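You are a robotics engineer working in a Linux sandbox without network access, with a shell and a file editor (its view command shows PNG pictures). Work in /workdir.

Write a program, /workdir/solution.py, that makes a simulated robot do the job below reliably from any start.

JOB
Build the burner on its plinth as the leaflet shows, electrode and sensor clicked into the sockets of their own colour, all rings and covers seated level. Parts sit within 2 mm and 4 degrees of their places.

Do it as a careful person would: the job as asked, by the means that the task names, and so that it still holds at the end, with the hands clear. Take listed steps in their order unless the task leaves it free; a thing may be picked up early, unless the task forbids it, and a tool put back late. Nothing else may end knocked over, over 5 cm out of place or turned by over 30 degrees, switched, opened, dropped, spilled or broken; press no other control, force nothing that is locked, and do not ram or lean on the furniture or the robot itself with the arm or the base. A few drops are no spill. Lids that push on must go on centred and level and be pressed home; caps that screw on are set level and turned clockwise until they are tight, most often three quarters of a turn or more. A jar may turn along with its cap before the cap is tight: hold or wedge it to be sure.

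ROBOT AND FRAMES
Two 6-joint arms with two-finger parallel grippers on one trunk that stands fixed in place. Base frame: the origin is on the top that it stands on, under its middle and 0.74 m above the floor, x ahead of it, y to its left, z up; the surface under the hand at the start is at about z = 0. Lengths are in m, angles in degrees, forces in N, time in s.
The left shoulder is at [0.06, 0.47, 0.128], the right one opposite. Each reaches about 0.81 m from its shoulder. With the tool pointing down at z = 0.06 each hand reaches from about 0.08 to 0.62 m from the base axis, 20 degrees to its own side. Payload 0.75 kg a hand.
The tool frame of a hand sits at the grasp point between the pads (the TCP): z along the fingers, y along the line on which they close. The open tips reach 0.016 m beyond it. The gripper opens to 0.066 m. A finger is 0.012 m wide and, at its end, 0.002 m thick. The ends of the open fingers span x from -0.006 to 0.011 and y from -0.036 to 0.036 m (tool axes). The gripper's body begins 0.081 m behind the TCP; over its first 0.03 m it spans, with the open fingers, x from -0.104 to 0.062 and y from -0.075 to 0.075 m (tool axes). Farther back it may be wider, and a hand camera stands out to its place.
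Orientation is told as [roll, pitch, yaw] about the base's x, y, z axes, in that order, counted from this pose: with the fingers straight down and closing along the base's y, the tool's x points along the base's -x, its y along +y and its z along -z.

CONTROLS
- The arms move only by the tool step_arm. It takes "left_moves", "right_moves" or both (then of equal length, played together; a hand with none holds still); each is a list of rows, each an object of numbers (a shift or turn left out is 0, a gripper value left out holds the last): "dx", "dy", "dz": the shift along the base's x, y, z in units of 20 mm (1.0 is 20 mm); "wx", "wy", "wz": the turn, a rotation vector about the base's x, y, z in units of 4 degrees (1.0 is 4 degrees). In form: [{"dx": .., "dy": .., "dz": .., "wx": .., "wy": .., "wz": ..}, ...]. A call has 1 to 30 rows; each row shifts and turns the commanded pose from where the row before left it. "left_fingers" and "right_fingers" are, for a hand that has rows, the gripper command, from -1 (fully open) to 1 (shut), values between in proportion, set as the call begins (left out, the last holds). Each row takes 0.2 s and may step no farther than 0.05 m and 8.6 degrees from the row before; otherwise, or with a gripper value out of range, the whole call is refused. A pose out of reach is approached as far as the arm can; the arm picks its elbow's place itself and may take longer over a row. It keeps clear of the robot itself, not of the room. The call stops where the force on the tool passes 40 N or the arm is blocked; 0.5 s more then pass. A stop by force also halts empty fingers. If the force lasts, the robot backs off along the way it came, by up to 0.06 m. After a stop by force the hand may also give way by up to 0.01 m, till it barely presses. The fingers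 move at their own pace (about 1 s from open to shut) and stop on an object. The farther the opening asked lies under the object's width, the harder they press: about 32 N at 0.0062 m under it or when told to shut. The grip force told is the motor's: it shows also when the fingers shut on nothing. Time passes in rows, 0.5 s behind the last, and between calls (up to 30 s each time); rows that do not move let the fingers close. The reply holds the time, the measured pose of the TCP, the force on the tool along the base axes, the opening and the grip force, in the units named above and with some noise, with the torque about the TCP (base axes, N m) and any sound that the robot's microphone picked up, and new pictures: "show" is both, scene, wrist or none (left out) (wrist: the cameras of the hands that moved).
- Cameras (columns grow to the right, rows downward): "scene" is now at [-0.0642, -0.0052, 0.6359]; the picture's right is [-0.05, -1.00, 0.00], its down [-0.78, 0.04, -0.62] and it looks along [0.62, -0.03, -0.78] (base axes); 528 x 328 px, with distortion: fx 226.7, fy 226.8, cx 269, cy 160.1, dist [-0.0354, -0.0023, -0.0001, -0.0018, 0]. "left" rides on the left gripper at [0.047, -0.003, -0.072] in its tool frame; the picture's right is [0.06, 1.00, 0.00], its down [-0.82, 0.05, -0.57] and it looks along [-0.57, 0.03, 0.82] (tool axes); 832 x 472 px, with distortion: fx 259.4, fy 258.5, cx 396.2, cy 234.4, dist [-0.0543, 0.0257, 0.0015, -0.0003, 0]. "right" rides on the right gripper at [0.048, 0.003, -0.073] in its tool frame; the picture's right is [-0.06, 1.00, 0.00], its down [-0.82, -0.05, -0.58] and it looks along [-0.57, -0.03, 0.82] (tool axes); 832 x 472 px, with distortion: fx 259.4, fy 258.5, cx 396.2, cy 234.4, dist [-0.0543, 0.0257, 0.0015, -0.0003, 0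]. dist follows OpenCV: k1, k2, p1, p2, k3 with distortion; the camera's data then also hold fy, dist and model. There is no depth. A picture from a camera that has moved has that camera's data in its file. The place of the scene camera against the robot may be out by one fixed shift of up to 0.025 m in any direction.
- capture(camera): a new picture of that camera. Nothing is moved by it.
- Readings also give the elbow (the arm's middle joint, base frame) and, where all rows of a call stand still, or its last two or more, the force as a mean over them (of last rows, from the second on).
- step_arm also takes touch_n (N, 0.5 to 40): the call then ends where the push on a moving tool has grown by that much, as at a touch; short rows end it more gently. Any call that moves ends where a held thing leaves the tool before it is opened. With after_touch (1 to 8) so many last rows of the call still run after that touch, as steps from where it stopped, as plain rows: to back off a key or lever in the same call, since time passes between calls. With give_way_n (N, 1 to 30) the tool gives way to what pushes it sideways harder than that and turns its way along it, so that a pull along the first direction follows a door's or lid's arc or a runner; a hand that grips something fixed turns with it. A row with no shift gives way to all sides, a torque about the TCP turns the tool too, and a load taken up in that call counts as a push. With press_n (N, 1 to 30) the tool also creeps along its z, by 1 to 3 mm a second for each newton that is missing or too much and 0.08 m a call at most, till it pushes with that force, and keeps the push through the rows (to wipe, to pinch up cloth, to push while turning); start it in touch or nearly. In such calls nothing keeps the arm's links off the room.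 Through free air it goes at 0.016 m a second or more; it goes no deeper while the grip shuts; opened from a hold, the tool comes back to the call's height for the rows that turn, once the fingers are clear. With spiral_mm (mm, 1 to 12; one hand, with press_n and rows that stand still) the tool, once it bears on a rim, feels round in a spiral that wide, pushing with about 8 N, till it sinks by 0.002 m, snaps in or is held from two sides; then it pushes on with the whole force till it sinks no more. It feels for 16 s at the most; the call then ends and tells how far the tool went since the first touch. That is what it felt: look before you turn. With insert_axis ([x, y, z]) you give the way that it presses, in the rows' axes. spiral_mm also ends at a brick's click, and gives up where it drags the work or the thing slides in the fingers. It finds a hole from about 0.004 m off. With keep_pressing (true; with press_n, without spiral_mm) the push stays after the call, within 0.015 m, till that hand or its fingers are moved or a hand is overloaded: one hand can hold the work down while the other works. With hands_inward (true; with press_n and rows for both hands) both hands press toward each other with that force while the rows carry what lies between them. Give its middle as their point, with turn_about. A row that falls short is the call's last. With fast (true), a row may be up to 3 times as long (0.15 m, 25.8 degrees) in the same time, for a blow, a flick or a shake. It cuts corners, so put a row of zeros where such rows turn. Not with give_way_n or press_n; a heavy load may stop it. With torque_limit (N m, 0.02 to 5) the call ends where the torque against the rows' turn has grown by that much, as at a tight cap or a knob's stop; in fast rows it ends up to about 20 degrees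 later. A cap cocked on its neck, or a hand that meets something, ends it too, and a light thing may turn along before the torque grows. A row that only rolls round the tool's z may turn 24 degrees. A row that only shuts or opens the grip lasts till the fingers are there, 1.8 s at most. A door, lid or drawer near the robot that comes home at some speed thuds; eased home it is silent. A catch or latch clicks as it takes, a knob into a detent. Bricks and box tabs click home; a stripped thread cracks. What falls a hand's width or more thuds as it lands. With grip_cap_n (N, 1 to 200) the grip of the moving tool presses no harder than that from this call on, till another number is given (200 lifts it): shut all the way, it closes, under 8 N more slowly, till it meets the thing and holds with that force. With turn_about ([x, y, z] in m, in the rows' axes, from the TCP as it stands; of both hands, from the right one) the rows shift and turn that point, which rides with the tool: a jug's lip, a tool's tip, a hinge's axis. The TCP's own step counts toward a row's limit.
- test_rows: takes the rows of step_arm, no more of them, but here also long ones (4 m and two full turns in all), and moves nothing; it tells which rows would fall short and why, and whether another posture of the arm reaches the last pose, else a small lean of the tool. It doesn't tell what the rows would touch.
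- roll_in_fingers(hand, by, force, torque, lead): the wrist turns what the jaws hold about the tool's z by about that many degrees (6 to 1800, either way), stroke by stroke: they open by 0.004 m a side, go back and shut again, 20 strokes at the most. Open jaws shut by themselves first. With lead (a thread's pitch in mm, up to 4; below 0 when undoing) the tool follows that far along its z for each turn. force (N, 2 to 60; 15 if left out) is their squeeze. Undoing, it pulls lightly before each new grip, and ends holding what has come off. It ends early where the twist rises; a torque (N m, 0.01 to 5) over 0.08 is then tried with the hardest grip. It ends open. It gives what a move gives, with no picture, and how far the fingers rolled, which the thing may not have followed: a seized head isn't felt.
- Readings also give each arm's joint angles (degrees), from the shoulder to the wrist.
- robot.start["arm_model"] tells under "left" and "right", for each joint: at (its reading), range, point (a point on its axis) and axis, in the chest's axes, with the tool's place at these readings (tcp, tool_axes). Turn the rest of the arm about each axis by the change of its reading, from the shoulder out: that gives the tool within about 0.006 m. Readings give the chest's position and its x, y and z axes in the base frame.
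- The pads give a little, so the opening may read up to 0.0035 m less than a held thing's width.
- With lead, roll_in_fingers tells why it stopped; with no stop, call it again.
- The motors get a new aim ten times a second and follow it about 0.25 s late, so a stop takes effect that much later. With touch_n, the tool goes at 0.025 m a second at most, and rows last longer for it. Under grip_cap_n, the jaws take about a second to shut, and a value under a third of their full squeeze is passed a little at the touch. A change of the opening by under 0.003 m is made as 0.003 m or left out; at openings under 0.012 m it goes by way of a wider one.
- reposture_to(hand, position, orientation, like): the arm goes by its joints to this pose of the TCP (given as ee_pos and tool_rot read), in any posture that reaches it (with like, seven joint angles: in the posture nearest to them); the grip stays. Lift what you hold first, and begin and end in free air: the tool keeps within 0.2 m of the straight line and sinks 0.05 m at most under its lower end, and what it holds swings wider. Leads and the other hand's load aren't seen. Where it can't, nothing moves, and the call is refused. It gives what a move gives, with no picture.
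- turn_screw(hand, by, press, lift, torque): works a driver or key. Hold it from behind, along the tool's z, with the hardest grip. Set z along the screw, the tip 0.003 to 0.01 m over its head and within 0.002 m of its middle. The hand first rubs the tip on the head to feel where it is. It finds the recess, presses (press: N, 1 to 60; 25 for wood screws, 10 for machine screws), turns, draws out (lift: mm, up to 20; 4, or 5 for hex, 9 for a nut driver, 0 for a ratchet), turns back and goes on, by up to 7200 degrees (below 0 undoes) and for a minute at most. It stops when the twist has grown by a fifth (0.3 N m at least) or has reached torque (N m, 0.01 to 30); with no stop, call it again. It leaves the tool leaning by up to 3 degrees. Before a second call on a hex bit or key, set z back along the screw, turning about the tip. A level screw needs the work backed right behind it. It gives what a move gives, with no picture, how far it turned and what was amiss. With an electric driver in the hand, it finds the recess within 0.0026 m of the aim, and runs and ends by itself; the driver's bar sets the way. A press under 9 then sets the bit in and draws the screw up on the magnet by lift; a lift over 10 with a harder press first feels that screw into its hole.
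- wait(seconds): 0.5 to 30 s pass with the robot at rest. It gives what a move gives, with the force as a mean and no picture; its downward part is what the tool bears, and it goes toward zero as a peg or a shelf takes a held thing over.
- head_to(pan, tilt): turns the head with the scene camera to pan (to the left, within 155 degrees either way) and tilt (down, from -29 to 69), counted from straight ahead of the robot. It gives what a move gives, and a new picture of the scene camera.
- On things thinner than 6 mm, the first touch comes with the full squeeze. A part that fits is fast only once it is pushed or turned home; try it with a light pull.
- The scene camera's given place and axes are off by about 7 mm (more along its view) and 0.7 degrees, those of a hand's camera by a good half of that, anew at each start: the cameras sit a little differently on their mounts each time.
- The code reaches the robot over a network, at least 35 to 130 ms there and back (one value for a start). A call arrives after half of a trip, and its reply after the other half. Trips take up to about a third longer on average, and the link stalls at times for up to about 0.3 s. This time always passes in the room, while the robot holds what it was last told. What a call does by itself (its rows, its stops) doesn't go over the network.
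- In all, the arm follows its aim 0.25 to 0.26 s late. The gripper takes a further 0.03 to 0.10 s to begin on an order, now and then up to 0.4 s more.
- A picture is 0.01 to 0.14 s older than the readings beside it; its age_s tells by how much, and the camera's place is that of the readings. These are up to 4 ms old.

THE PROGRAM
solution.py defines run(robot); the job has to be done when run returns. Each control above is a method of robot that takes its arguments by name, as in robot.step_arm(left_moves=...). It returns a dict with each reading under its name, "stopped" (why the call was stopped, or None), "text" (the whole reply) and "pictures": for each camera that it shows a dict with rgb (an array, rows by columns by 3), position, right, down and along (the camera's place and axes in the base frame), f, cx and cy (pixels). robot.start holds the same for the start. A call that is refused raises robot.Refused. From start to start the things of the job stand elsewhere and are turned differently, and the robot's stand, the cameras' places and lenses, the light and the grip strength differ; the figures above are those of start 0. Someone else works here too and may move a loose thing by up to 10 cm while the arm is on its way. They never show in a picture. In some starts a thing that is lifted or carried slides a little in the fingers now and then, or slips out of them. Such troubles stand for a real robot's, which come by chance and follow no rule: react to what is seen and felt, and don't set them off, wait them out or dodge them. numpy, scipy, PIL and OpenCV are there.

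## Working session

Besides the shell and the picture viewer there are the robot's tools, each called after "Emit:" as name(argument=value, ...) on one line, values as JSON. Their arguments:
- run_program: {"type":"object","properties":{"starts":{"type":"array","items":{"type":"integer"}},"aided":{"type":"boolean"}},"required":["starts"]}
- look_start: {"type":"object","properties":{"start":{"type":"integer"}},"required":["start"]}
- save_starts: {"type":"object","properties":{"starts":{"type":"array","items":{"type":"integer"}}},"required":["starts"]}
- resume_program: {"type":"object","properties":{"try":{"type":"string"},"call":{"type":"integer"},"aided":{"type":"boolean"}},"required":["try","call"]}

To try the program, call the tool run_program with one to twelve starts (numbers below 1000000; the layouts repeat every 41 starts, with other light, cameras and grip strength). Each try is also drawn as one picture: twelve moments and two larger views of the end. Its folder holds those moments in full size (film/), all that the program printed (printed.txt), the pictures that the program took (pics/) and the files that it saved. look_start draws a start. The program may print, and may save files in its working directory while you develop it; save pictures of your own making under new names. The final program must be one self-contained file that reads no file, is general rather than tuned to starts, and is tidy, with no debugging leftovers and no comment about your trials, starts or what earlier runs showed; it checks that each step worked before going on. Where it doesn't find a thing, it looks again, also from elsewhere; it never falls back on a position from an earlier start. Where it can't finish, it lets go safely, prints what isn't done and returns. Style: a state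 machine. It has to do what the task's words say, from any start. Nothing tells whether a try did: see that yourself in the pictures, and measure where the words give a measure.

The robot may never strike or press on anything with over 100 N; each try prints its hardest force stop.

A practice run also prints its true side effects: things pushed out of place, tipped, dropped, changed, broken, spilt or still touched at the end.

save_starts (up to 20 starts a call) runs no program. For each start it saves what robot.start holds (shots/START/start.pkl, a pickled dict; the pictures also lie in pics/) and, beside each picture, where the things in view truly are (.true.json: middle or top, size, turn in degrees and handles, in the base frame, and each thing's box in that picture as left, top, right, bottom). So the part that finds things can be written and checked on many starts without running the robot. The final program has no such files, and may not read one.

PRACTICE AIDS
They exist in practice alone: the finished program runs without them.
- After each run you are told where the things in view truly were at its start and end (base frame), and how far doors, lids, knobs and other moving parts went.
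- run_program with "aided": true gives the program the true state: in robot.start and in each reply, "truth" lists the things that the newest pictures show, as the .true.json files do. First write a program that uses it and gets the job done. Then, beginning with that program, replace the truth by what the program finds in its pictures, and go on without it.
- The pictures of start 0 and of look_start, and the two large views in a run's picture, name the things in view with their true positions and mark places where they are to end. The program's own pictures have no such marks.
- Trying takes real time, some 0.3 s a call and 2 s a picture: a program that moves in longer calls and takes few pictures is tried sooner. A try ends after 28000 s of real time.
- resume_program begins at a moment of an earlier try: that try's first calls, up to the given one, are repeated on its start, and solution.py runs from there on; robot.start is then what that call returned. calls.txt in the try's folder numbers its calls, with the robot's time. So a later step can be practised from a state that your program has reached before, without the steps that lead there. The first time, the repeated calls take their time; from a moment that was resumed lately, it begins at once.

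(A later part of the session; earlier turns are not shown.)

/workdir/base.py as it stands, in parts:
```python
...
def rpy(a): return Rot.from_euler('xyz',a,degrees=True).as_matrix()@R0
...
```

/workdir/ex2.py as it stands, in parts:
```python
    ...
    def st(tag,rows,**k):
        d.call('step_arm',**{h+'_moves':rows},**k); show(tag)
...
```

Emit:
run_program(starts=[0])

```text
start 0: the program ran to its end; ended at 80 s after 94 calls; force stops 0; side effects: none; picture: runs/006_start0/film.png
truly, at the start (base frame, m): burner plinth middle [0.336, -0.032, 0.023], turned 89.0 degrees; mixing tube middle [0.157, 0.085, 0.017], turned 160.0 degrees; spoked burner head middle [0.471, 0.287, 0.023], turned -162.0 degrees; brass flame ring middle [0.305, 0.312, 0.019], turned 165.0 degrees; black cover ring middle [0.411, -0.289, 0.019], turned -169.0 degrees; small brass crown middle [0.374, -0.48, 0.01], turned -22.0 degrees; small black cover middle [0.25, -0.24, 0.02], turned -90.0 degrees; spark electrode middle [0.435, -0.385, 0.036], turned -90.0 degrees; flame sensor middle [0.375, -0.385, 0.036], turned -90.0 degrees; burner leaflet middle [0.605, -0.02, 0.133], turned -90.0 degrees; burner ring board middle [0.34, 0.26, 0.006], turned -90.0 degrees; burner parts board middle [0.34, -0.3, 0.012], turned -90.0 degrees; teal t-shirt middle [0.246, -0.648, 0.022], its own corners (two of the hem, then the upper outer ends) [[0.269, -0.698, 0.003], [0.24, -0.644, 0.002], [0.307, -0.615, 0.001], [0.131, -0.692, 0.001]], the middle of its top edge [0.21, -0.603, 0.002], 22% lying open
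truly, at the end (base frame, m): burner plinth middle [0.336, -0.032, 0.023], turned 89.0 degrees; mixing tube middle [0.157, 0.085, 0.017], turned 160.0 degrees; spoked burner head middle [0.471, 0.287, 0.023], turned -162.0 degrees; brass flame ring middle [0.305, 0.312, 0.019], turned 165.0 degrees; black cover ring middle [0.411, -0.289, 0.019], turned -169.0 degrees; small brass crown middle [0.374, -0.48, 0.01], turned -22.0 degrees; small black cover middle [0.25, -0.24, 0.02], turned -90.0 degrees; spark electrode middle [0.435, -0.385, 0.036], turned -90.0 degrees; flame sensor middle [0.375, -0.385, 0.036], turned -90.0 degrees; burner ring board middle [0.34, 0.26, 0.006], turned -90.0 degrees; burner leaflet middle [0.605, -0.02, 0.133], turned -90.0 degrees; burner parts board middle [0.34, -0.3, 0.012], turned -90.0 degrees
1               [314.7 -33.6 130.9] [-1.7, 0.3, 0.0] [8.8, 15.2, 3.5] [60.0, 32.5, 0.0, 61.0, -0.6, 88.1, 60.0] None 65.3
dz-1               [314.5 -33.5 129.7] [-1.6, 0.2, 0.0] [8.3, 14.3, 3.5] [60.0, 32.5, 0.0, 61.3, -0.6, 87.8, 60.0] None 66.1
dz-1               [314.2 -34.  127.1] [-1.8, 0.3, 0.0] [9.0, 16.5, 2.9] [60.0, 32.4, 0.0, 61.8, -0.6, 87.4, 60.0] None 66.8
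dz-1               [314.2 -34.  127. ] [-1.8, 0.3, 0.0] [7.4, 13.7, 3.1] [60.0, 32.4, 0.0, 61.9, -0.6, 87.4, 60.0] None 67.6
dz-1               [314.4 -33.8 126.8] [-1.7, 0.2, 0.0] [8.1, 15.5, 3.2] [60.0, 32.4, 0.0, 62.0, -0.6, 87.2, 60.0] None 68.4
dz-1               [314.3 -33.9 126.8] [-1.7, 0.2, 0.0] [7.6, 14.5, 3.5] [60.0, 32.4, 0.0, 62.0, -0.6, 87.2, 60.0] None 69.2
dz-1               [314.1 -34.2 125.9] [-1.7, 0.2, 0.0] [8.4, 14.5, 3.3] [60.0, 32.4, 0.0, 62.3, -0.6, 87.0, 60.0] None 70.0
dz-1               [314.2 -34.1 125.9] [-1.6, 0.2, 0.0] [5.0, 7.9, 1.7] [60.0, 32.3, 0.0, 62.3, -0.6, 86.9, 60.0] None 70.7
wz+.5              [313.9 -34.5 124.3] [-1.6, 0.2, 0.2] [7.2, 13.9, 2.2] [60.0, 32.3, 0.0, 62.6, -0.6, 86.6, 59.8] None 71.5
wz+.5              [313.8 -34.6 124.1] [-1.6, 0.2, 0.7] [6.3, 12.6, 2.2] [60.0, 32.3, 0.0, 62.7, -0.6, 86.6, 59.3] None 72.3
wz+.5              [313.8 -34.7 124.2] [-1.6, 0.2, 1.4] [5.7, 11.0, 2.5] [60.0, 32.3, 0.0, 62.7, -0.6, 86.5, 58.6] None 73.1
wz+.5              [313.8 -34.8 124.2] [-1.6, 0.3, 1.8] [5.5, 11.5, 2.2] [60.0, 32.3, 0.0, 62.7, -0.6, 86.5, 58.1] None 73.9
wz+.5              [313.8 -34.9 124.2] [-1.6, 0.3, 2.1] [9.2, 14.8, 2.3] [60.0, 32.2, 0.0, 62.8, -0.6, 86.5, 57.9] None 74.7
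wz+.5              [313.8 -34.9 124.3] [-1.6, 0.3, 3.0] [0.3, 2.6, -2.2] [60.0, 32.2, 0.0, 62.8, -0.6, 86.5, 57.0] None 75.4
wy+.5              [313.3 -34.8 124.4] [-1.5, 0.6, 3.0] [-4.9, -7.1, -5.9] [59.9, 32.2, 0.0, 62.7, -0.3, 86.7, 56.9] None 76.2
wy+.5              [313.6 -34.8 125.6] [-1.4, 0.9, 3.0] [-5.4, -8.1, -5.4] [59.8, 32.2, 0.0, 62.5, 0.0, 86.9, 56.7] None 77.0
wy+.5              [314.  -34.4 131.1] [-1.1, 1.3, 3.0] [0.6, 2.6, 1.5] [59.5, 32.2, 0.0, 61.4, 0.5, 88.0, 56.5] None 78.0
wy+.5              [314.  -34.3 131.1] [-0.8, 1.7, 2.9] [-2.4, -1.7, 0.1] [59.4, 32.2, 0.0, 61.4, 1.0, 87.9, 56.3] None 78.7
wy+.5              [313.4 -34.9 132.4] [-0.9, 2.1, 2.9] [-8.7, -13.8, -4.7] [59.3, 32.3, 0.0, 61.2, 1.3, 88.5, 56.3] None 79.5
wy+.5              [313.8 -35.2 132.6] [-0.6, 2.5, 2.9] [-3.3, -3.8, -0.8] [59.0, 32.3, 0.0, 61.1, 1.8, 88.5, 56.0] None 80.3
```

```bash
cd /workdir; head -84 runs/006_start0/printed.txt | sed 's/  */ /g; s/None//' | cut -c1-140
```

```text
left go [0.3 0.3 0.28] -> [0.3049, 0.2973, 0.2842] [-0.6, -0.1, 0.0] [8.7, -7.3, 5.7]  2.4
right go [ 0.32 -0.03 0.2 ] -> [0.3195, -0.0316, 0.2001] [-0.6, -0.1, 0.1] [-9.4, -18.2, -7.7]  5.5
go [319.5 -31.6 200.1] [-0.6, -0.1, 0.1] [-9.4, -18.2, -7.7] [59.5, 33.8, 0.0, 45.5, -0.4, 101.2, 59.3]  5.5
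zero [319.5 -30.6 199.9] [-0.6, -0.1, 0.1] [-10.6, -18.6, -8.5] [59.6, 34.0, 0.0, 45.2, -0.4, 101.3, 59.4]  6.3
zero [319.5 -30.5 199.9] [-0.6, -0.1, 0.1] [-10.3, -17.6, -7.7] [59.6, 34.0, 0.0, 45.1, -0.4, 101.3, 59.4]  7.1
zero [319.5 -30.4 200. ] [-0.6, -0.1, 0.1] [-9.0, -17.0, -7.4] [59.6, 34.1, 0.0, 45.1, -0.4, 101.3, 59.4]  7.9
wait [319.5 -30.2 200.1] [-0.6, -0.1, 0.1] [-8.2, -14.2, -6.1] [59.6, 34.1, 0.0, 45.0, -0.4, 101.3, 59.4]  10.6
dz-60 [318.9 -29. 130.2] [-1.4, 0.2, 0.0] [7.8, 11.8, 3.2] [59.8, 33.8, 0.0, 59.0, -0.5, 88.5, 59.8]  11.6
zero [318.9 -29.3 128.7] [-1.4, 0.2, 0.0] [7.8, 11.7, 3.3] [59.8, 33.7, 0.0, 59.3, -0.5, 88.2, 59.8]  12.3
zero [318.8 -29.3 128.7] [-1.4, 0.2, 0.0] [7.1, 11.6, 2.1] [59.8, 33.7, 0.0, 59.4, -0.5, 88.2, 59.8]  13.1
zero [318.7 -29.3 128.6] [-1.4, 0.2, 0.0] [6.0, 11.7, 3.5] [59.8, 33.7, 0.0, 59.4, -0.5, 88.2, 59.8]  13.9
dx+1 [318.6 -29.3 128.7] [-1.4, 0.2, 0.0] [3.1, 5.2, 0.1] [59.8, 33.7, 0.0, 59.4, -0.5, 88.2, 59.8]  14.6
dx+1 [318.7 -29.3 128.8] [-1.4, 0.2, 0.0] [0.0, 0.1, -2.9] [59.8, 33.7, 0.0, 59.4, -0.5, 88.2, 59.8]  15.4
dx+1 [319.3 -29.6 129. ] [-1.4, 0.2, 0.0] [-4.9, -6.1, -5.0] [59.7, 33.7, 0.0, 59.4, -0.5, 88.2, 59.7]  16.2
dx+1 [319.7 -29.7 129.2] [-1.3, 0.1, 0.0] [-5.0, -7.5, -5.5] [59.7, 33.7, 0.0, 59.3, -0.5, 88.2, 59.6]  17.0
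dx+1 [321.4 -30.2 130.5] [-1.2, 0.1, 0.0] [-6.7, -9.5, -6.5] [59.5, 33.7, 0.0, 59.1, -0.5, 88.4, 59.5]  17.8
dx+1 [321.9 -30.5 130.7] [-1.2, 0.1, 0.0] [-6.8, -9.8, -5.0] [59.4, 33.7, 0.0, 59.0, -0.5, 88.4, 59.4]  18.5
dx+1 [323.3 -30.7 131.3] [-1.2, 0.0, 0.0] [-6.3, -10.1, -5.1] [59.3, 33.7, 0.0, 58.9, -0.5, 88.4, 59.2]  19.4
dx+1 [324.9 -30.9 133.1] [-1.0, -0.1, 0.0] [-7.7, -12.3, -5.5] [59.1, 33.7, 0.0, 58.6, -0.5, 88.6, 59.0]  20.2
dx+1 [325. -30.8 133.3] [-1.0, -0.1, 0.0] [-7.4, -11.1, -5.3] [59.1, 33.7, 0.0, 58.5, -0.5, 88.6, 59.0]  21.0
dx+1 [325.4 -31. 133.5] [-1.0, -0.1, 0.1] [-6.8, -10.2, -5.1] [59.1, 33.7, 0.0, 58.5, -0.5, 88.6, 59.0]  21.8
dx-1 [325.6 -30.8 133.5] [-0.9, -0.1, 0.0] [-6.5, -10.7, -5.0] [59.0, 33.7, 0.0, 58.5, -0.5, 88.6, 59.0]  22.5
dx-1 [325.7 -30.8 133.6] [-0.9, -0.1, 0.0] [1.4, 1.1, 1.6] [59.0, 33.7, 0.0, 58.5, -0.5, 88.6, 59.0]  23.3
dx-1 [325.7 -30.8 133.5] [-1.0, -0.1, 0.0] [5.0, 6.2, 2.8] [59.0, 33.7, 0.0, 58.5, -0.5, 88.6, 59.0]  24.1
dx-1 [325.1 -31.1 132.7] [-1.1, 0.0, 0.1] [5.8, 10.2, 4.4] [59.1, 33.7, 0.0, 58.6, -0.5, 88.6, 59.0]  24.9
dx-1 [324.7 -31. 132.6] [-1.1, 0.0, 0.1] [4.2, 7.1, 2.6] [59.1, 33.7, 0.0, 58.6, -0.5, 88.6, 59.0]  25.6
dx-1 [323.3 -30.3 132.5] [-1.1, 0.0, 0.1] [3.7, 5.0, 1.1] [59.3, 33.7, 0.0, 58.7, -0.5, 88.6, 59.2]  26.4
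dx-1 [322.1 -30.3 131.8] [-1.2, 0.0, 0.0] [6.8, 12.2, 4.2] [59.4, 33.7, 0.0, 58.9, -0.5, 88.6, 59.3]  27.2
dx-1 [320.8 -29.7 131.8] [-1.2, 0.1, 0.0] [5.9, 9.3, 3.6] [59.6, 33.7, 0.0, 58.9, -0.5, 88.6, 59.5]  28.0
dx-1 [320.5 -30.5 130.7] [-1.4, 0.1, 0.0] [8.8, 13.0, 3.8] [59.6, 33.6, 0.0, 59.1, -0.5, 88.5, 59.5]  28.7
dx-1 [319.3 -30.6 129.2] [-1.5, 0.2, 0.0] [8.9, 14.3, 3.7] [59.7, 33.6, 0.0, 59.5, -0.5, 88.4, 59.6]  29.5
dx-1 [319.1 -30.7 129.1] [-1.5, 0.2, 0.0] [8.6, 14.2, 2.8] [59.7, 33.6, 0.0, 59.5, -0.5, 88.3, 59.6]  30.3
dx-1 [317.9 -31.3 127.1] [-1.7, 0.3, 0.0] [9.3, 15.9, 3.4] [59.8, 33.6, 0.0, 59.9, -0.5, 88.2, 59.8]  31.1
dx-1 [316.8 -30.7 126.5] [-1.7, 0.3, 0.0] [9.4, 16.1, 3.3] [59.9, 33.5, 0.0, 60.1, -0.6, 88.0, 59.9]  31.9
dx-1 [315.7 -30.2 125.9] [-1.8, 0.3, 0.0] [10.8, 16.1, 2.8] [60.1, 33.5, 0.0, 60.2, -0.6, 88.0, 60.0]  32.7
dy+1 [315.6 -30.2 126. ] [-1.8, 0.3, 0.0] [9.5, 14.9, 2.7] [60.1, 33.5, 0.0, 60.3, -0.6, 88.0, 60.0]  33.4
dy+1 [315.2 -30.1 126. ] [-1.8, 0.3, 0.0] [8.0, 11.9, 1.7] [60.1, 33.5, 0.0, 60.3, -0.6, 88.0, 60.1]  34.2
dy+1 [314.4 -29.3 126.4] [-1.7, 0.3, 0.0] [-3.5, -6.6, -5.0] [60.2, 33.5, 0.0, 60.2, -0.6, 88.0, 60.2]  35.0
dy+1 [314.4 -28. 128.7] [-1.5, 0.1, 0.0] [-4.6, -8.0, -6.8] [60.3, 33.5, 0.0, 59.8, -0.6, 88.1, 60.3]  35.8
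dy+1 [314.7 -26.7 131.6] [-1.2, 0.0, 0.0] [-5.5, -10.3, -5.7] [60.3, 33.5, 0.0, 59.2, -0.6, 88.4, 60.3]  36.6
dy+1 [314.7 -26.6 132.7] [-1.1, -0.1, 0.0] [-6.4, -10.9, -4.7] [60.4, 33.5, 0.0, 59.0, -0.6, 88.5, 60.3]  37.3
dy+1 [315. -25.3 135.2] [-0.9, -0.2, 0.0] [-6.9, -14.0, -6.1] [60.4, 33.5, 0.0, 58.5, -0.6, 88.7, 60.3]  38.1
dy+1 [315.1 -25.1 135.5] [-0.8, -0.2, 0.0] [-7.1, -14.3, -4.9] [60.4, 33.5, 0.0, 58.4, -0.6, 88.7, 60.3]  38.9
dy+1 [315.3 -23.8 137.5] [-0.6, -0.4, 0.0] [-8.5, -16.5, -4.4] [60.5, 33.5, 0.0, 58.0, -0.6, 88.8, 60.4]  39.7
dy+1 [314.5 -21.8 139.1] [-0.4, -0.5, 0.1] [-9.6, -17.5, -4.9] [60.6, 33.7, 0.0, 57.5, -0.6, 89.0, 60.5]  40.5
dy-1 [314.5 -21.6 139.2] [-0.4, -0.5, 0.1] [-5.8, -12.3, -2.5] [60.6, 33.7, 0.0, 57.4, -0.6, 89.1, 60.5]  41.2
dy-1 [314.4 -21.8 138.8] [-0.5, -0.4, 0.1] [3.3, 5.8, 4.2] [60.7, 33.7, 0.0, 57.5, -0.6, 89.0, 60.6]  42.0
dy-1 [314. -22.5 137.5] [-0.6, -0.3, 0.1] [3.9, 7.6, 3.9] [60.7, 33.7, 0.0, 57.7, -0.6, 89.0, 60.6]  42.8
dy-1 [313.8 -23. 136.8] [-0.7, -0.3, 0.1] [3.8, 8.0, 4.7] [60.7, 33.7, 0.0, 57.9, -0.6, 88.9, 60.6]  43.6
dy-1 [312.9 -24.2 133.7] [-1.1, -0.1, 0.1] [5.2, 9.9, 4.2] [60.6, 33.7, 0.0, 58.5, -0.6, 88.8, 60.6]  44.4
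dy-1 [313.3 -25.2 131.5] [-1.2, 0.0, 0.0] [7.0, 11.8, 3.9] [60.6, 33.6, 0.0, 59.0, -0.6, 88.5, 60.5]  45.1
dy-1 [313.3 -25.4 131.2] [-1.3, 0.0, 0.0] [6.2, 12.6, 3.9] [60.6, 33.6, 0.0, 59.0, -0.6, 88.5, 60.5]  45.9
dy-1 [312.6 -26.5 128.9] [-1.5, 0.1, 0.0] [6.8, 14.5, 3.6] [60.6, 33.6, 0.0, 59.5, -0.6, 88.3, 60.5]  46.7
dy-1 [312.7 -27.7 127. ] [-1.7, 0.2, 0.0] [8.3, 16.2, 2.6] [60.5, 33.6, 0.0, 59.9, -0.6, 88.1, 60.4]  47.5
dy-1 [312.2 -28.9 124.6] [-1.9, 0.4, 0.0] [8.6, 17.6, 2.7] [60.5, 33.6, 0.0, 60.4, -0.6, 87.9, 60.4]  48.3
dy-1 [312.9 -30.2 123.7] [-2.1, 0.5, 0.0] [10.3, 18.8, 2.0] [60.4, 33.5, 0.0, 60.7, -0.6, 87.9, 60.3]  49.0
dy-1 [313.2 -31.4 123. ] [-2.1, 0.5, 0.0] [9.9, 19.2, 2.6] [60.2, 33.3, 0.0, 61.1, -0.6, 87.7, 60.2]  49.8
dy-1 [313.5 -31.9 122.7] [-2.1, 0.5, 0.0] [9.7, 19.4, 2.1] [60.2, 33.3, 0.0, 61.3, -0.6, 87.5, 60.2]  50.8
dy-1 [313.1 -32.8 122.5] [-2.1, 0.5, 0.0] [9.8, 18.3, 3.1] [60.2, 33.0, 0.0, 61.7, -0.6, 87.3, 60.2]  51.6
dz+1 [313.5 -33.1 122.6] [-2.1, 0.5, 0.0] [7.5, 14.9, 0.5] [60.1, 33.0, 0.0, 61.8, -0.6, 87.3, 60.1]  52.4
dz+1 [313.6 -33.3 122.9] [-2.1, 0.5, 0.0] [0.4, 2.4, -5.8] [60.1, 33.0, 0.0, 61.8, -0.6, 87.4, 60.1]  53.3
dz+1 [313.3 -34.1 123.5] [-2.3, 0.6, 0.0] [0.2, 0.0, -7.3] [60.1, 32.9, 0.0, 61.7, -0.6, 87.6, 60.1]  54.2
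dz+1 [313.3 -34.5 123.9] [-2.3, 0.6, 0.0] [-0.1, 1.2, -7.4] [60.1, 32.9, 0.0, 61.7, -0.6, 87.7, 60.1]  55.0
dz+1 [313.5 -34.2 125.2] [-2.3, 0.6, 0.0] [-1.2, -1.2, -6.3] [60.1, 32.9, 0.0, 61.5, -0.6, 87.9, 60.1]  55.8
dz+1 [313.6 -34.3 125.8] [-2.3, 0.6, 0.0] [1.2, 4.1, -5.3] [60.1, 32.8, 0.0, 61.4, -0.6, 88.0, 60.1]  56.5
dz+1 [313.5 -34.6 126.3] [-2.3, 0.6, 0.0] [0.1, 0.3, -7.1] [60.0, 32.8, 0.0, 61.4, -0.6, 88.1, 60.0]  57.3
dz+1 [313.5 -34.9 126.7] [-2.3, 0.6, 0.0] [0.6, 2.0, -5.9] [60.0, 32.8, 0.0, 61.4, -0.6, 88.2, 60.0]  58.1
dz+1 [313.6 -34.5 129.3] [-2.3, 0.6, 0.0] [-1.0, -1.1, -7.2] [60.0, 32.8, 0.0, 60.9, -0.6, 88.6, 60.0]  58.9
dz+1 [313.4 -34.8 129.7] [-2.4, 0.6, 0.0] [1.5, 3.3, -6.1] [60.0, 32.7, 0.0, 60.9, -0.6, 88.8, 60.0]  59.6
dz-1 [313.5 -34.8 130.7] [-2.3, 0.6, 0.0] [5.4, 10.6, -2.2] [60.0, 32.6, 0.0, 60.9, -0.6, 88.8, 60.0]  60.4
dz-1 [313.5 -34.9 130.9] [-2.2, 0.6, 0.0] [8.2, 14.7, 1.5] [60.0, 32.6, 0.0, 60.9, -0.6, 88.8, 60.0]  61.2
dz-1 [313.7 -34.7 131.1] [-2.2, 0.5, 0.0] [6.5, 11.9, 1.1] [60.0, 32.6, 0.0, 60.9, -0.6, 88.7, 60.0]  62.0
dz-1 [313.8 -34.7 131.1] [-2.1, 0.5, 0.0] [7.0, 10.5, 0.9] [60.0, 32.6, 0.0, 60.9, -0.6, 88.6, 60.0]  62.8
dz-1 [314. -34.5 131.2] [-2.0, 0.4, 0.0] [5.2, 9.6, 1.1] [60.0, 32.5, 0.0, 60.9, -0.6, 88.6, 60.0]  63.6
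dz-1 [314.7 -33.7 131.3] [-1.8, 0.3, 0.0] [6.9, 12.3, 1.8] [60.0, 32.5, 0.0, 60.9, -0.6, 88.3, 60.0]  64.5
dz-1 [314.7 -33.6 130.9] [-1.7, 0.3, 0.0] [8.8, 15.2, 3.5] [60.0, 32.5, 0.0, 61.0, -0.6, 88.1, 60.0]  65.3
dz-1 [314.5 -33.5 129.7] [-1.6, 0.2, 0.0] [8.3, 14.3, 3.5] [60.0, 32.5, 0.0, 61.3, -0.6, 87.8, 60.0]  66.1
dz-1 [314.2 -34. 127.1] [-1.8, 0.3, 0.0] [9.0, 16.5, 2.9] [60.0, 32.4, 0.0, 61.8, -0.6, 87.4, 60.0]  66.8
dz-1 [314.2 -34. 127. ] [-1.8, 0.3, 0.0] [7.4, 13.7, 3.1] [60.0, 32.4, 0.0, 61.9, -0.6, 87.4, 60.0]  67.6
dz-1 [314.4 -33.8 126.8] [-1.7, 0.2, 0.0] [8.1, 15.5, 3.2] [60.0, 32.4, 0.0, 62.0, -0.6, 87.2, 60.0]  68.4
dz-1 [314.3 -33.9 126.8] [-1.7, 0.2, 0.0] [7.6, 14.5, 3.5] [60.0, 32.4, 0.0, 62.0, -0.6, 87.2, 60.0]  69.2
dz-1 [314.1 -34.2 125.9] [-1.7, 0.2, 0.0] [8.4, 14.5, 3.3] [60.0, 32.4, 0.0, 62.3, -0.6, 87.0, 60.0]  70.0
dz-1 [314.2 -34.1 125.9] [-1.6, 0.2, 0.0] [5.0, 7.9, 1.7] [60.0, 32.3, 0.0, 62.3, -0.6, 86.9, 60.0]  70.7
wz+.5 [313.9 -34.5 124.3] [-1.6, 0.2, 0.2] [7.2, 13.9, 2.2] [60.0, 32.3, 0.0, 62.6, -0.6, 86.6, 59.8]  71.5
```

```bash
cd /workdir; cat > kin.py <<'E'
import numpy as np,pickle
from scipy.spatial.transform import Rotation as Rot
from base import rpy
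J=[0,1,3,4,5,6]
class Kin:
    def __init__(s,start,h):
        m=start['arm_model'][h]; c=np.array(start['chest position'])
        s.q0=np.radians(np.array(m['at'])[J]); s.pt=np.array(m['point'])[J]+c; s.ax=np.array(m['axis'])[J]; s.ax/=np.linalg.norm(s.ax,axis=1)[:,None]
        s.p0=np.array(m['tcp'])+c; s.R0=Rot.from_matrix(np.array(m['tool_axes']).T).as_matrix()
    def fk(s,q):
        R=np.eye(3);t=np.zeros(3);A=[];P=[]
        for a,p,d in zip(s.ax,s.pt,q-s.q0):
            A.append(R@a);P.append(R@p+t)
            Ri=Rot.from_rotvec(a*d).as_matrix(); t=t+R@(p-Ri@p); R=R@Ri
        p=R@s.p0+t;A=np.array(A)
        return p,R@s.R0,np.vstack([np.cross(A,p-np.array(P)).T,A.T])
    def ik(s,p,R,q):
        q=q.copy()
        for i in range(20):
            pp,RR,Jm=s.fk(q); e=np.r_[p-pp,Rot.from_matrix(R@RR.T).as_rotvec()]
            q+=np.linalg.solve(Jm,e)
            if np.abs(e).max()<1e-8: break
        return q
E
cat > an1.py <<'E'
from kin import *
import sys
np.set_printoptions(precision=2,suppress=True,linewidth=200)
L=pickle.load(open(sys.argv[1]+'/log.pkl','rb')); st=L[0][2]; h='right'
K=Kin(st,h); pc=np.array(st[h+'_ee_pos']);Rc=rpy(st[h+'_tool_rot'])
for i,(n,k,o) in enumerate(L):
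    if h+'_ee_pos' not in o: continue
    for r in k.get(h+'_moves',[]):
        pc=pc+.02*np.array([r.get(a,0) for a in('dx','dy','dz')]); Rc=Rot.from_rotvec(4*np.array([r.get(a,0) for a in('wx','wy','wz')]),degrees=True).as_matrix()@Rc
    q=np.radians(np.array(o[h+'_joint angles'])[J]); p,R,Jm=K.fk(q)
    qm=K.ik(np.array(o[h+'_ee_pos']),rpy(o[h+'_tool_rot']),q)
    qc=K.ik(pc,Rc,q); tau=-Jm.T@np.r_[o[h+'_contact_force'],o[h+'_ft_torque']]
    if i<int(sys.argv[2]) : print(i,'fkerr',1000*(p-o[h+'_ee_pos']),'m-c',1000*(o[h+'_ee_pos']-pc),'qc-q',np.degrees(qc-qm),'tau',tau)
E
python3 an1.py runs/006_start0 60 | sed 's/  */ /g'
```

```text
0 fkerr [-0.09 -0.38 -0.35] m-c [0. 0. 0.] qc-q [0. 0. 0. 0. 0. 0.] tau [ 0.12 -0.17 0.09 0.08 0.17 -0. ]
1 fkerr [-0.23 0.24 -0.06] m-c [-0.2 -0.1 -0.2] qc-q [ 0.01 0.05 -0.1 0. 0.05 0.01] tau [ 0.19 0.43 1.07 0.18 0.21 -0.02]
2 fkerr [ 0.27 -0.09 0.07] m-c [-0.7 -1.7 -0.1] qc-q [-0.12 0.07 -0.15 0.4 -0.39 0.05] tau [ 0.58 -2.15 -4.91 0.18 -3.78 0.03]
3 fkerr [-0.16 -0.07 0.03] m-c [-0.7 -0.7 -0.3] qc-q [-0.18 -0.2 0.28 0.4 -0.55 -0.01] tau [ 0.14 -2.49 -5.25 -0.02 -3.95 0.03]
4 fkerr [-0.03 0.04 0.54] m-c [-0.7 -0.6 -0.3] qc-q [-0.19 -0.23 0.33 0.4 -0.57 -0.01] tau [ 0. -2.13 -4.85 -0.11 -3.74 0.04]
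5 fkerr [ 0.03 0.05 -0.45] m-c [-0.7 -0.5 -0.2] qc-q [-0.19 -0.26 0.41 0.4 -0.62 -0.02] tau [ 0.43 -2.12 -4.64 0.09 -3.54 0.03]
6 fkerr [ 0.16 0.07 -0.04] m-c [-0.7 -0.3 -0.1] qc-q [-0.2 -0.33 0.54 0.4 -0.68 -0.03] tau [ 0.07 -1.71 -3.91 -0.1 -3.05 0.01]
7 fkerr [-0.06 0.26 -0.32] m-c [ -1.3 0.9 -10. ] qc-q [-0.38 -1.28 0.27 0.53 -0.3 -0.4 ] tau [0.36 1.38 3.74 0.09 2.57 0.04]
8 fkerr [-0.1 0.49 0.5 ] m-c [ -1.3 0.6 -11.5] qc-q [-0.37 -1.23 -0.1 0.53 0.02 -0.39] tau [ 0.44 1.34 3.66 0.08 2.46 -0.02]
9 fkerr [-0.19 0.17 -0.01] m-c [ -1.4 0.6 -11.5] qc-q [-0.38 -1.22 -0.12 0.53 0.03 -0.4 ] tau [0.13 0.8 3.29 0.01 2.44 0.01]
10 fkerr [-0.09 0.17 0.09] m-c [ -1.5 0.6 -11.6] qc-q [-0.39 -1.21 -0.16 0.53 0.06 -0.41] tau [-0.39 1.48 3.56 -0.2 2.3 0.02]
11 fkerr [ 0.01 0.17 -0.01] m-c [ -2.6 0.6 -11.5] qc-q [-0.49 -1.07 -0.38 0.53 0.14 -0.51] tau [ 0.04 -0.03 1.26 -0.06 1.13 -0.02]
12 fkerr [-0.09 0.17 -0.11] m-c [ -3.5 0.6 -11.4] qc-q [-0.58 -0.95 -0.56 0.53 0.2 -0.6 ] tau [-0.01 -1.42 -0.77 -0.1 0.1 -0.02]
13 fkerr [ 0.08 0.01 -0.31] m-c [ -3.9 0.3 -11.2] qc-q [-0.6 -0.83 -0.73 0.53 0.25 -0.62] tau [-0.54 -2.36 -2.95 -0.33 -1.33 -0.03]
14 fkerr [-0.13 0.44 0. ] m-c [ -4.5 0.2 -11. ] qc-q [-0.67 -0.6 -1.08 0.57 0.51 -0.69] tau [-0.24 -2.48 -3.24 -0.19 -1.46 -0.02]
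15 fkerr [-0.27 0.08 -0.25] m-c [-3.8 -0.3 -9.7] qc-q [-0.55 -0.49 -1.03 0.52 0.43 -0.57] tau [-0.45 -2.98 -4.09 -0.27 -1.97 -0.01]
16 fkerr [0.19 0.24 0.06] m-c [-4.3 -0.6 -9.5] qc-q [-0.58 -0.35 -1.22 0.52 0.49 -0.6 ] tau [-0.42 -2.2 -3.7 -0.25 -2.03 -0. ]
17 fkerr [-0.26 0.3 -0.02] m-c [-3.9 -0.8 -8.9] qc-q [-0.57 -0.3 -1.19 0.61 0.46 -0.59] tau [-0.09 -2.32 -3.79 -0.1 -2.1 -0.02]
18 fkerr [-0.11 -0.06 -0.26] m-c [-3.3 -1. -7.1] qc-q [-0.49 -0.11 -1.17 0.6 0.47 -0.51] tau [-0.08 -2.44 -4.39 -0.14 -2.57 -0.04]
19 fkerr [-0.02 0.16 0.06] m-c [-4.2 -0.9 -6.9] qc-q [-0.58 -0.01 -1.3 0.6 0.51 -0.6 ] tau [-0.29 -2.31 -4.05 -0.17 -2.31 -0.02]
20 fkerr [-0.42 0.36 -0.14] m-c [-4.8 -1.1 -6.7] qc-q [-0.63 0.12 -1.49 0.6 0.57 -0.55] tau [-0.27 -2.2 -3.75 -0.17 -2.08 -0.01]
21 fkerr [ 0.15 -0.31 -0.14] m-c [-3.6 -0.9 -6.7] qc-q [-0.5 -0.01 -1.26 0.55 0.56 -0.52] tau [ 0.04 -2.22 -3.85 -0.09 -2.21 -0.05]
22 fkerr [ 0.05 -0.31 -0.24] m-c [-2.5 -0.9 -6.6] qc-q [-0.4 -0.16 -0.99 0.55 0.43 -0.42] tau [ 0.34 0.74 0.75 0.07 0.26 -0.02]
23 fkerr [ 0.05 -0.31 -0.14] m-c [-1.5 -0.9 -6.7] qc-q [-0.32 -0.37 -0.65 0.6 0.21 -0.34] tau [0.54 1.2 2.3 0.13 1.37 0.01]
24 fkerr [-0.31 0.14 0.14] m-c [-1.1 -1.2 -7.5] qc-q [-0.26 -0.49 -0.6 0.57 0.15 -0.17] tau [-0.16 1.87 3.46 -0.11 2. 0.01]
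25 fkerr [0.09 0.04 0.24] m-c [-0.5 -1.1 -7.6] qc-q [-0.2 -0.59 -0.44 0.57 0.09 -0.12] tau [-0.07 1.16 2.39 -0.03 1.51 0.03]
26 fkerr [-0.23 -0.06 -0.17] m-c [-0.9 -0.4 -7.7] qc-q [-0.28 -0.7 -0.28 0.56 0.03 -0.2 ] tau [0.31 0.52 1.63 0.07 1.22 0. ]
27 fkerr [-0.18 -0.24 -0.51] m-c [-1.1 -0.4 -8.4] qc-q [-0.32 -0.76 -0.31 0.61 0.04 -0.34] tau [-0.23 1.85 3.96 -0.08 2.51 0.02]
28 fkerr [-0.41 0.07 -0.51] m-c [-1.4 0.2 -8.4] qc-q [-0.35 -0.9 -0.08 0.52 -0.11 -0.37] tau [0.17 1.62 3.22 0.02 1.99 0.01]
29 fkerr [-0.32 0.53 0.45] m-c [-0.7 -0.6 -9.5] qc-q [-0.28 -0.98 -0.15 0.62 -0.13 -0.3 ] tau [0.47 1.55 4.13 0.17 2.77 0.03]
30 fkerr [-0.47 0.09 -0.12] m-c [ -0.9 -0.7 -11. ] qc-q [-0.28 -1.07 -0.28 0.59 -0.04 -0.3 ] tau [0.18 1.51 4.37 0.05 2.98 0.04]
31 fkerr [-0.09 0.49 -0.03] m-c [ -0.1 -0.8 -11.1] qc-q [-0.19 -1.15 -0.16 0.58 -0.08 -0.22] tau [0.09 1.05 4.04 0.05 2.94 0.02]
32 fkerr [-0.24 0.53 -0.09] m-c [ -0.3 -1.4 -13.1] qc-q [-0.18 -1.22 -0.43 0.6 0.03 -0.21] tau [-0.06 1.37 4.64 -0.05 3.28 0.06]
33 fkerr [0.36 0.15 0.36] m-c [ -0.4 -0.8 -13.7] qc-q [-0.23 -1.35 -0.33 0.59 0.06 -0.25] tau [-0.05 1.39 4.74 -0.01 3.4 0.05]
34 fkerr [-0.27 0.22 0.44] m-c [ -0.5 -0.3 -14.3] qc-q [-0.28 -1.53 -0.13 0.64 -0.04 -0.31] tau [0.6 1.11 4.71 0.22 3.5 0.05]
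35 fkerr [-0.36 -0.12 -0.17] m-c [ -0.6 -1.3 -14.2] qc-q [-0.24 -1.3 -0.51 0.64 0.1 -0.26] tau [ 0.38 1.06 4.32 0.13 3.16 -0. ]
36 fkerr [ 0.04 -0.22 -0.17] m-c [ -1. -2.2 -14.2] qc-q [-0.22 -1.06 -0.92 0.64 0.27 -0.25] tau [0.46 0.62 3.36 0.1 2.57 0.03]
37 fkerr [ 0.26 -0.24 -0.06] m-c [ -1.8 -2.4 -13.8] qc-q [-0.27 -0.83 -1.23 0.58 0.44 -0.29] tau [ 0.1 -2.37 -2.92 -0.02 -1.28 0.04]
38 fkerr [ 0.08 -0.08 -0.29] m-c [ -1.8 -2.1 -11.5] qc-q [-0.31 -0.62 -1.14 0.66 0.41 -0.34] tau [-0.02 -3.15 -3.69 -0.07 -1.49 0.02]
39 fkerr [ 0.38 -0.33 -0.08] m-c [-1.5 -1.8 -8.6] qc-q [-0.28 -0.41 -0.94 0.59 0.31 -0.3 ] tau [ 0.17 -2.55 -3.86 -0.01 -1.99 0.02]
40 fkerr [-0.2 0.36 -0.14] m-c [-1.5 -2.7 -7.5] qc-q [-0.24 -0.08 -1.3 0.63 0.48 -0.27] tau [-0.09 -2.03 -3.76 -0.09 -2.19 0.03]
41 fkerr [ 0.07 0.06 -0.04] m-c [-1.2 -2.4 -5. ] qc-q [-0.22 0.04 -1.03 0.62 0.31 -0.24] tau [ 0.47 -2.68 -4.75 0.13 -2.76 0.02]
42 fkerr [0.15 0.18 0.18] m-c [-1.1 -3.2 -4.7] qc-q [-0.15 0.29 -1.4 0.57 0.52 -0.17] tau [ 0.41 -2.13 -4.54 0.1 -2.91 0.08]
43 fkerr [-0.28 0.29 0.26] m-c [-0.9 -2.9 -2.7] qc-q [-0.18 0.46 -1.32 0.64 0.53 -0.19] tau [ 0.4 -1.75 -4.84 0.09 -3.37 0.01]
44 fkerr [ 0.3 -0.27 -0.52] m-c [-1.7 -1.9 -1.1] qc-q [-0.3 0.56 -1.17 0.63 0.51 -0.22] tau [ 0.12 -1.98 -5.24 -0.03 -3.65 0.03]
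45 fkerr [ 0.3 -0.46 -0.1 ] m-c [-1.7 -0.7 -1. ] qc-q [-0.37 0.28 -0.68 0.63 0.29 -0.28] tau [ 0.51 -0.92 -3.31 0.14 -2.49 0.03]
46 fkerr [-0.38 0.17 -0.22] m-c [-1.8 0.1 -1.4] qc-q [-0.41 -0.01 -0.25 0.59 0.02 -0.32] tau [ 0.04 1.94 2.48 -0.03 1.17 -0.03]
47 fkerr [-0.34 0.24 0.04] m-c [-2.2 0.4 -2.7] qc-q [-0.45 -0.16 -0.24 0.56 0.03 -0.36] tau [-0.21 1.6 2.61 -0.12 1.37 0.04]
48 fkerr [-0.32 0.42 -0.31] m-c [-2.4 0.9 -3.4] qc-q [-0.52 -0.33 -0.09 0.61 -0.04 -0.43] tau [-0.33 2.04 2.93 -0.14 1.45 0. ]
49 fkerr [ 0.45 -0.44 -0.32] m-c [-3.3 0.7 -6.5] qc-q [-0.6 -0.6 -0.23 0.63 -0.09 -0.52] tau [-0.19 1.79 3.31 -0.12 1.92 0.01]
50 fkerr [-0.35 -0.15 0.17] m-c [-2.9 0.7 -8.7] qc-q [-0.55 -0.79 -0.32 0.59 0.06 -0.57] tau [ 0.18 1.59 3.73 0.06 2.37 -0.04]
51 fkerr [-0.35 0.05 0.47] m-c [-2.9 1.5 -9. ] qc-q [-0.61 -1.05 0.06 0.64 -0.15 -0.64] tau [-0.39 1.69 3.89 -0.19 2.53 -0.03]
52 fkerr [-0.23 0.13 0.17] m-c [ -3.6 1.4 -11.3] qc-q [-0.68 -1.16 -0.19 0.65 -0.01 -0.71] tau [-0.58 1.49 4.18 -0.24 2.84 -0.05]
53 fkerr [0.05 0.18 0. ] m-c [ -3.5 1.2 -13.2] qc-q [-0.67 -1.35 -0.23 0.66 0. -0.7 ] tau [-0.37 1.03 4.41 -0.17 3.3 -0.04]
54 fkerr [-0.05 0.32 -0.18] m-c [ -4. 1. -15.6] qc-q [-0.68 -1.52 -0.4 0.59 0.08 -0.7 ] tau [-0.62 1.06 4.72 -0.29 3.51 -0.01]
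55 fkerr [-0.55 0.18 0.08] m-c [ -3.3 0.7 -16.5] qc-q [-0.6 -1.75 -0.19 0.61 -0.13 -0.62] tau [-0.19 0.78 5.01 -0.05 3.94 -0.02]
56 fkerr [ 0.27 -0.23 0.48] m-c [ -3. 0.5 -17.2] qc-q [-0.56 -1.76 -0.32 0.61 0.01 -0.59] tau [-0.45 1.07 5.22 -0.2 3.95 -0.07]
57 fkerr [-0.08 0.2 -0.26] m-c [ -2.7 1. -17.5] qc-q [-0.56 -1.91 -0.13 0.61 -0.04 -0.59] tau [-0.66 0.86 5.13 -0.28 3.98 -0. ]
58 fkerr [-0.09 0.37 0.53] m-c [ -3.1 1.1 -17.7] qc-q [-0.61 -1.88 -0.21 0.61 0.03 -0.64] tau [-0.27 1.4 5.29 -0.16 3.85 -0.06]
59 fkerr [ 0.07 -0.11 -0.08] m-c [ -2.7 0.8 -18.6] qc-q [-0.55 -1.88 -0.4 0.61 0.2 -0.58] tau [-0.48 0.25 3.79 -0.17 3.22 -0.02]
```

```bash
cd /workdir; cat > base.py <<'E'
import numpy as np, pickle, cv2, time
from scipy.spatial.transform import Rotation as Rot
R0=np.diag([-1.0,1.0,-1.0])
def rpy(a): return Rot.from_euler('xyz',a,degrees=True).as_matrix()@R0
J=[0,1,3,4,5,6]
class Kin:
    def __init__(s,start,h):
        m=start['arm_model'][h]; c=np.array(start['chest position'])
        s.q0=np.radians(np.array(m['at'])[J]); s.pt=np.array(m['point'])[J]+c; s.ax=np.array(m['axis'])[J]; s.ax/=np.linalg.norm(s.ax,axis=1)[:,None]
        s.p0=np.array(m['tcp'])+c; s.R0=Rot.from_matrix(np.array(m['tool_axes']).T).as_matrix()
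    def fk(s,q):
        R=np.eye(3);t=np.zeros(3);A=[];P=[]
        for a,p,d in zip(s.ax,s.pt,q-s.q0):
            A.append(R@a);P.append(R@p+t)
            Ri=Rot.from_rotvec(a*d).as_matrix(); t=t+R@(p-Ri@p); R=R@Ri
        p=R@s.p0+t;A=np.array(A)
        return p,R@s.R0,np.vstack([np.cross(A,p-np.array(P)).T,A.T])
    def ik(s,p,R,q):
        q=q.copy()
        for i in range(20):
            pp,RR,Jm=s.fk(q); e=np.r_[p-pp,Rot.from_matrix(R@RR.T).as_rotvec()]
            q+=np.linalg.solve(Jm,e)
            if np.abs(e).max()<1e-8: break
        return q
class D:
    def __init__(s,robot):
        s.r=robot; s.last=robot.start; s.log=[('start',{},robot.start)]; s.t0=time.time()
        s.T={t['name']:t for t in robot.start.get('truth',[])}
    def call(s,name,tag='',**k):
        o=getattr(s.r,name)(**k); o['tag']=tag; o['wall']=time.time()-s.t0; s.log.append((name,k,o))
        if 'left_ee_pos' in o: s.last=o
        for t in o.get('truth',[]): s.T[t['name']]=t
        return o
    def pose(s,h): return np.array(s.last[h+'_ee_pos']),rpy(s.last[h+'_tool_rot'])
    def rows(s,dp,dr,step=0.03,astep=6):
        n=max(1,int(np.ceil(max(np.linalg.norm(dp)/step,np.linalg.norm(dr)/astep))))
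        return [dict(dx=dp[0]/n/.02,dy=dp[1]/n/.02,dz=dp[2]/n/.02,wx=dr[0]/n/4,wy=dr[1]/n/4,wz=dr[2]/n/4) for _ in range(n)]
    def go(s,h,p,R,pic=None,step=0.03,n=1,**k):
        for i in range(n):
            p0,Ra=s.pose(h)
            rows=s.rows(np.array(p)-p0,Rot.from_matrix(R@Ra.T).as_rotvec(degrees=True),step)+[{}]
            while rows:
                o=s.call('step_arm',**{h+'_moves':rows[:30]},**k); rows=rows[30:]
        print(h,pic,'go',np.round(p,4),'->',o[h+'_ee_pos'],o[h+'_tool_rot'],o[h+'_contact_force'],o['stopped'],o['clock'],round(o['wall']))
        if pic: s.pic(h,pic)
        return o
    def pic(s,c,tag):
        o=s.call('capture',tag=tag,camera=c); o['state']={k:v for k,v in s.last.items() if k not in('pictures','state')}
        return o['pictures'][c]
    def grip(s,h,v,**k):
        o=s.call('step_arm',**{h+'_moves':[{}]*5,h+'_fingers':v},**k); print('grip',h,v,o[h+'_opening'],o[h+'_gripper_force']); return o
    def save(s): pickle.dump(s.log,open('log.pkl','wb'))
E
echo "from base import *" > kin.py
cat > ex3.py <<'E'
def run(robot):
    d=D(robot)
    def C(n): return np.array(d.T[n]['centre'])
    def view(h,c,pitch,yaw,dist,tag,off=15):
        # camera at dist from c; c lies 'off' degrees from the axis, away from the fingers
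        R=rpy([0,pitch,yaw]); a=np.radians(35-off)
        cam=np.array([.047,0,-.072]); q=cam+dist*np.array([-np.sin(a),0,np.cos(a)])
        p=c-R@q
        p0,_=d.pose(h)
        if np.linalg.norm(p-p0)>0.06 and min(p[2],p0[2])<0.13:
            d.go(h,np.r_[p0[:2],max(p0[2],0.14)],d.pose(h)[1]); d.go(h,np.r_[p[:2],max(p[2],0.14)],R)
        d.go(h,p,R,pic=tag,n=2)
    try:
        d.go('left',[0.30,0.35,0.28],rpy([0,0,0]))
        d.go('right',[0.32,-0.2,0.25],rpy([0,0,0]))
        d.pic('scene','s')
        c=C('burner plinth'); c[2]=0.04
        h='right'
        for pitch,yaw,dist in ((0,0,.2),(0,0,.13),(0,60,.13),(0,120,.13),(0,-50,.13),(-25,60,.13),(-45,60,.16),(-52,85,.17),(-52,40,.17),(20,60,.13)):
            view(h,c,pitch,yaw,dist,'plinth')
        for n in ('spark electrode','flame sensor'):
            c=C(n)
            for pitch,yaw,dist in ((0,0,.14),(-45,35,.145),(-45,-20,.145)): view(h,c,pitch,yaw,dist,n)
        for n in ('black cover ring','small brass crown','small black cover'):
            c=C(n)
            for pitch,yaw,dist in ((0,30,.13),(-25,30,.14)): view(h,c,pitch,yaw,dist,n)
        d.go('right',[0.3,-0.35,0.25],rpy([0,0,0]))
        h='left'
        for n in ('spoked burner head','brass flame ring'):
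            c=C(n)
            for pitch,yaw,dist in ((0,-30,.13),(15,-30,.13),(-25,-30,.14),(-45,-30,.19)): view(h,c,pitch,yaw,dist,n)
        c=C('mixing tube')
        for pitch,yaw,dist in ((0,-60,.14),(-40,-70,.15)): view(h,c,pitch,yaw,dist,'tube')
    finally:
        d.save()
E
cat base.py ex3.py > solution.py
```

```text
(no output)
```

Emit:
run_program(starts=[35], aided=true)

```text
start 35: the program ran to its end; ended at 137 s after 124 calls; force stops 0; side effects: none; picture: runs/007_start35/film.png
truly, at the start (base frame, m): burner plinth middle [0.3, -0.02, 0.023], turned -90.0 degrees; mixing tube middle [0.161, 0.04, 0.017], turned -127.0 degrees; spoked burner head middle [0.41, 0.2, 0.023], turned -50.0 degrees; brass flame ring middle [0.3, 0.325, 0.019], turned -90.0 degrees; black cover ring middle [0.42, -0.24, 0.019], turned 99.0 degrees; small brass crown middle [0.313, -0.357, 0.022], turned -111.0 degrees; small black cover middle [0.284, -0.188, 0.02], turned -108.0 degrees; spark electrode middle [0.435, -0.385, 0.036], turned -90.0 degrees; flame sensor middle [0.375, -0.385, 0.036], turned -90.0 degrees; burner parts board middle [0.34, -0.3, 0.012], turned -90.0 degrees; burner leaflet middle [0.615, 0.055, 0.133], turned -88.0 degrees; burner ring board middle [0.34, 0.26, 0.006], turned -90.0 degrees; teal t-shirt middle [0.245, -0.648, 0.022], its own corners (two of the hem, then the upper outer ends) [[0.268, -0.699, 0.003], [0.239, -0.644, 0.002], [0.307, -0.616, 0.001], [0.13, -0.692, 0.001]], the middle of its top edge [0.21, -0.603, 0.002], 22% lying open
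truly, at the end (base frame, m): burner plinth middle [0.3, -0.02, 0.023], turned -90.0 degrees; mixing tube middle [0.161, 0.04, 0.017], turned -127.0 degrees; spoked burner head middle [0.41, 0.2, 0.023], turned -50.0 degrees; brass flame ring middle [0.3, 0.325, 0.019], turned -90.0 degrees; black cover ring middle [0.4, -0.289, 0.019], turned 98.0 degrees; small brass crown middle [0.313, -0.357, 0.022], turned -111.0 degrees; small black cover middle [0.284, -0.188, 0.02], turned -108.0 degrees; spark electrode middle [0.435, -0.385, 0.036], turned -90.0 degrees; flame sensor middle [0.375, -0.385, 0.036], turned -90.0 degrees; burner parts board middle [0.34, -0.3, 0.012], turned -90.0 degrees; burner ring board middle [0.34, 0.26, 0.006], turned -90.0 degrees; teal t-shirt middle [0.245, -0.648, 0.022], its own corners (two of the hem, then the upper outer ends) [[0.268, -0.699, 0.003], [0.239, -0.644, 0.002], [0.307, -0.616, 0.001], [0.13, -0.692, 0.001]], the middle of its top edge [0.21, -0.603, 0.002], 22% lying open; burner leaflet middle [0.615, 0.055, 0.133], turned -88.0 degrees
.2909, -0.3078, 0.2043] [-0.7, -7.4, 7.1] [-1.7, 0.9, -7.4] None 94.7 142
left None go [0.3005 0.3511 0.2882] -> [0.3005, 0.3511, 0.2883] [-0.6, 0.1, 0.0] [0.4, -1.2, -0.5] None 95.7 143
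left None go [0.4122 0.1987 0.14  ] -> [0.4074, 0.2025, 0.1385] [-0.5, 0.0, -29.6] [-9.5, 8.5, -1.4] None 98.3 146
left spoked burner head go [0.4122 0.1987 0.0732] -> [0.4128, 0.1973, 0.0725] [0.1, -0.1, -30.3] [1.8, 0.5, 4.1] None 100.6 149
left spoked burner head go [0.4234 0.1923 0.0708] -> [0.4236, 0.1919, 0.0711] [-0.1, 15.1, -30.1] [-13.8, 9.4, -2.2] None 103.0 153
left spoked burner head go [0.3875 0.213  0.0766] -> [0.388, 0.2118, 0.0762] [0.1, -25.1, -29.7] [10.2, -7.0, -2.6] None 106.3 158
left None go [0.388  0.2118 0.14  ] -> [0.3871, 0.213, 0.1363] [0.2, -24.9, -29.7] [0.8, -0.7, -7.1] None 107.8 161
left None go [0.3337 0.244  0.14  ] -> [0.3361, 0.2424, 0.1498] [0.0, -45.7, -30.2] [8.7, -8.4, -0.2] None 109.3 163
left spoked burner head go [0.3337 0.244  0.0856] -> [0.3318, 0.2435, 0.0839] [0.1, -45.0, -30.3] [-2.2, -0.5, 1.6] None 111.8 166
left None go [0.3318 0.2435 0.14  ] -> [0.3307, 0.2454, 0.1267] [0.6, -43.0, -30.8] [2.3, -1.4, -8.4] None 113.1 168
left None go [0.3022 0.3237 0.14  ] -> [0.3019, 0.3224, 0.152] [-0.3, -1.5, -29.9] [-8.7, 3.5, -4.6] None 115.5 171
left brass flame ring go [0.3022 0.3237 0.0692] -> [0.3031, 0.3236, 0.0695] [0.0, -0.2, -30.0] [-0.3, -0.9, 6.8] None 117.8 174
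left brass flame ring go [0.3134 0.3173 0.0668] -> [0.3143, 0.3175, 0.0657] [-0.1, 15.0, -29.9] [-9.0, 4.9, -1.0] None 120.3 177
left brass flame ring go [0.2775 0.338  0.0726] -> [0.2772, 0.3377, 0.0723] [0.0, -25.2, -30.1] [7.5, -6.0, -1.4] None 123.5 182
left None go [0.2772 0.3377 0.14  ] -> [0.2764, 0.3386, 0.1366] [0.0, -25.0, -29.9] [4.0, -1.4, -8.0] None 125.0 184
left None go [0.2237 0.369  0.14  ] -> [0.2254, 0.366, 0.1466] [0.1, -45.5, -30.0] [6.8, -3.1, 4.9] None 126.5 186
left brass flame ring go [0.2237 0.369  0.0816] -> [0.223, 0.3699, 0.0793] [0.1, -44.9, -30.0] [-7.7, 7.0, 4.0] None 128.9 188
left None go [0.223  0.3699 0.14  ] -> [0.2226, 0.3699, 0.1321] [0.4, -43.5, -30.3] [4.6, -4.5, -7.1] None 130.3 191
left None go [0.1606 0.0408 0.14  ] -> [0.1634, 0.0429, 0.1447] [0.0, -0.3, -59.4] [-2.7, 14.0, -2.4] None 133.5 195
left tube go [0.1606 0.0408 0.0766] -> [0.1616, 0.0403, 0.0984] [-0.1, -0.2, -59.9] [0.6, -0.6, 5.2] None 135.3 197
left tube go [0.1447 0.0847 0.0671] -> [0.1615, 0.0405, 0.0979] [0.0, -0.1, -59.9] [0.9, -1.2, 4.9] None 136.9 200
```

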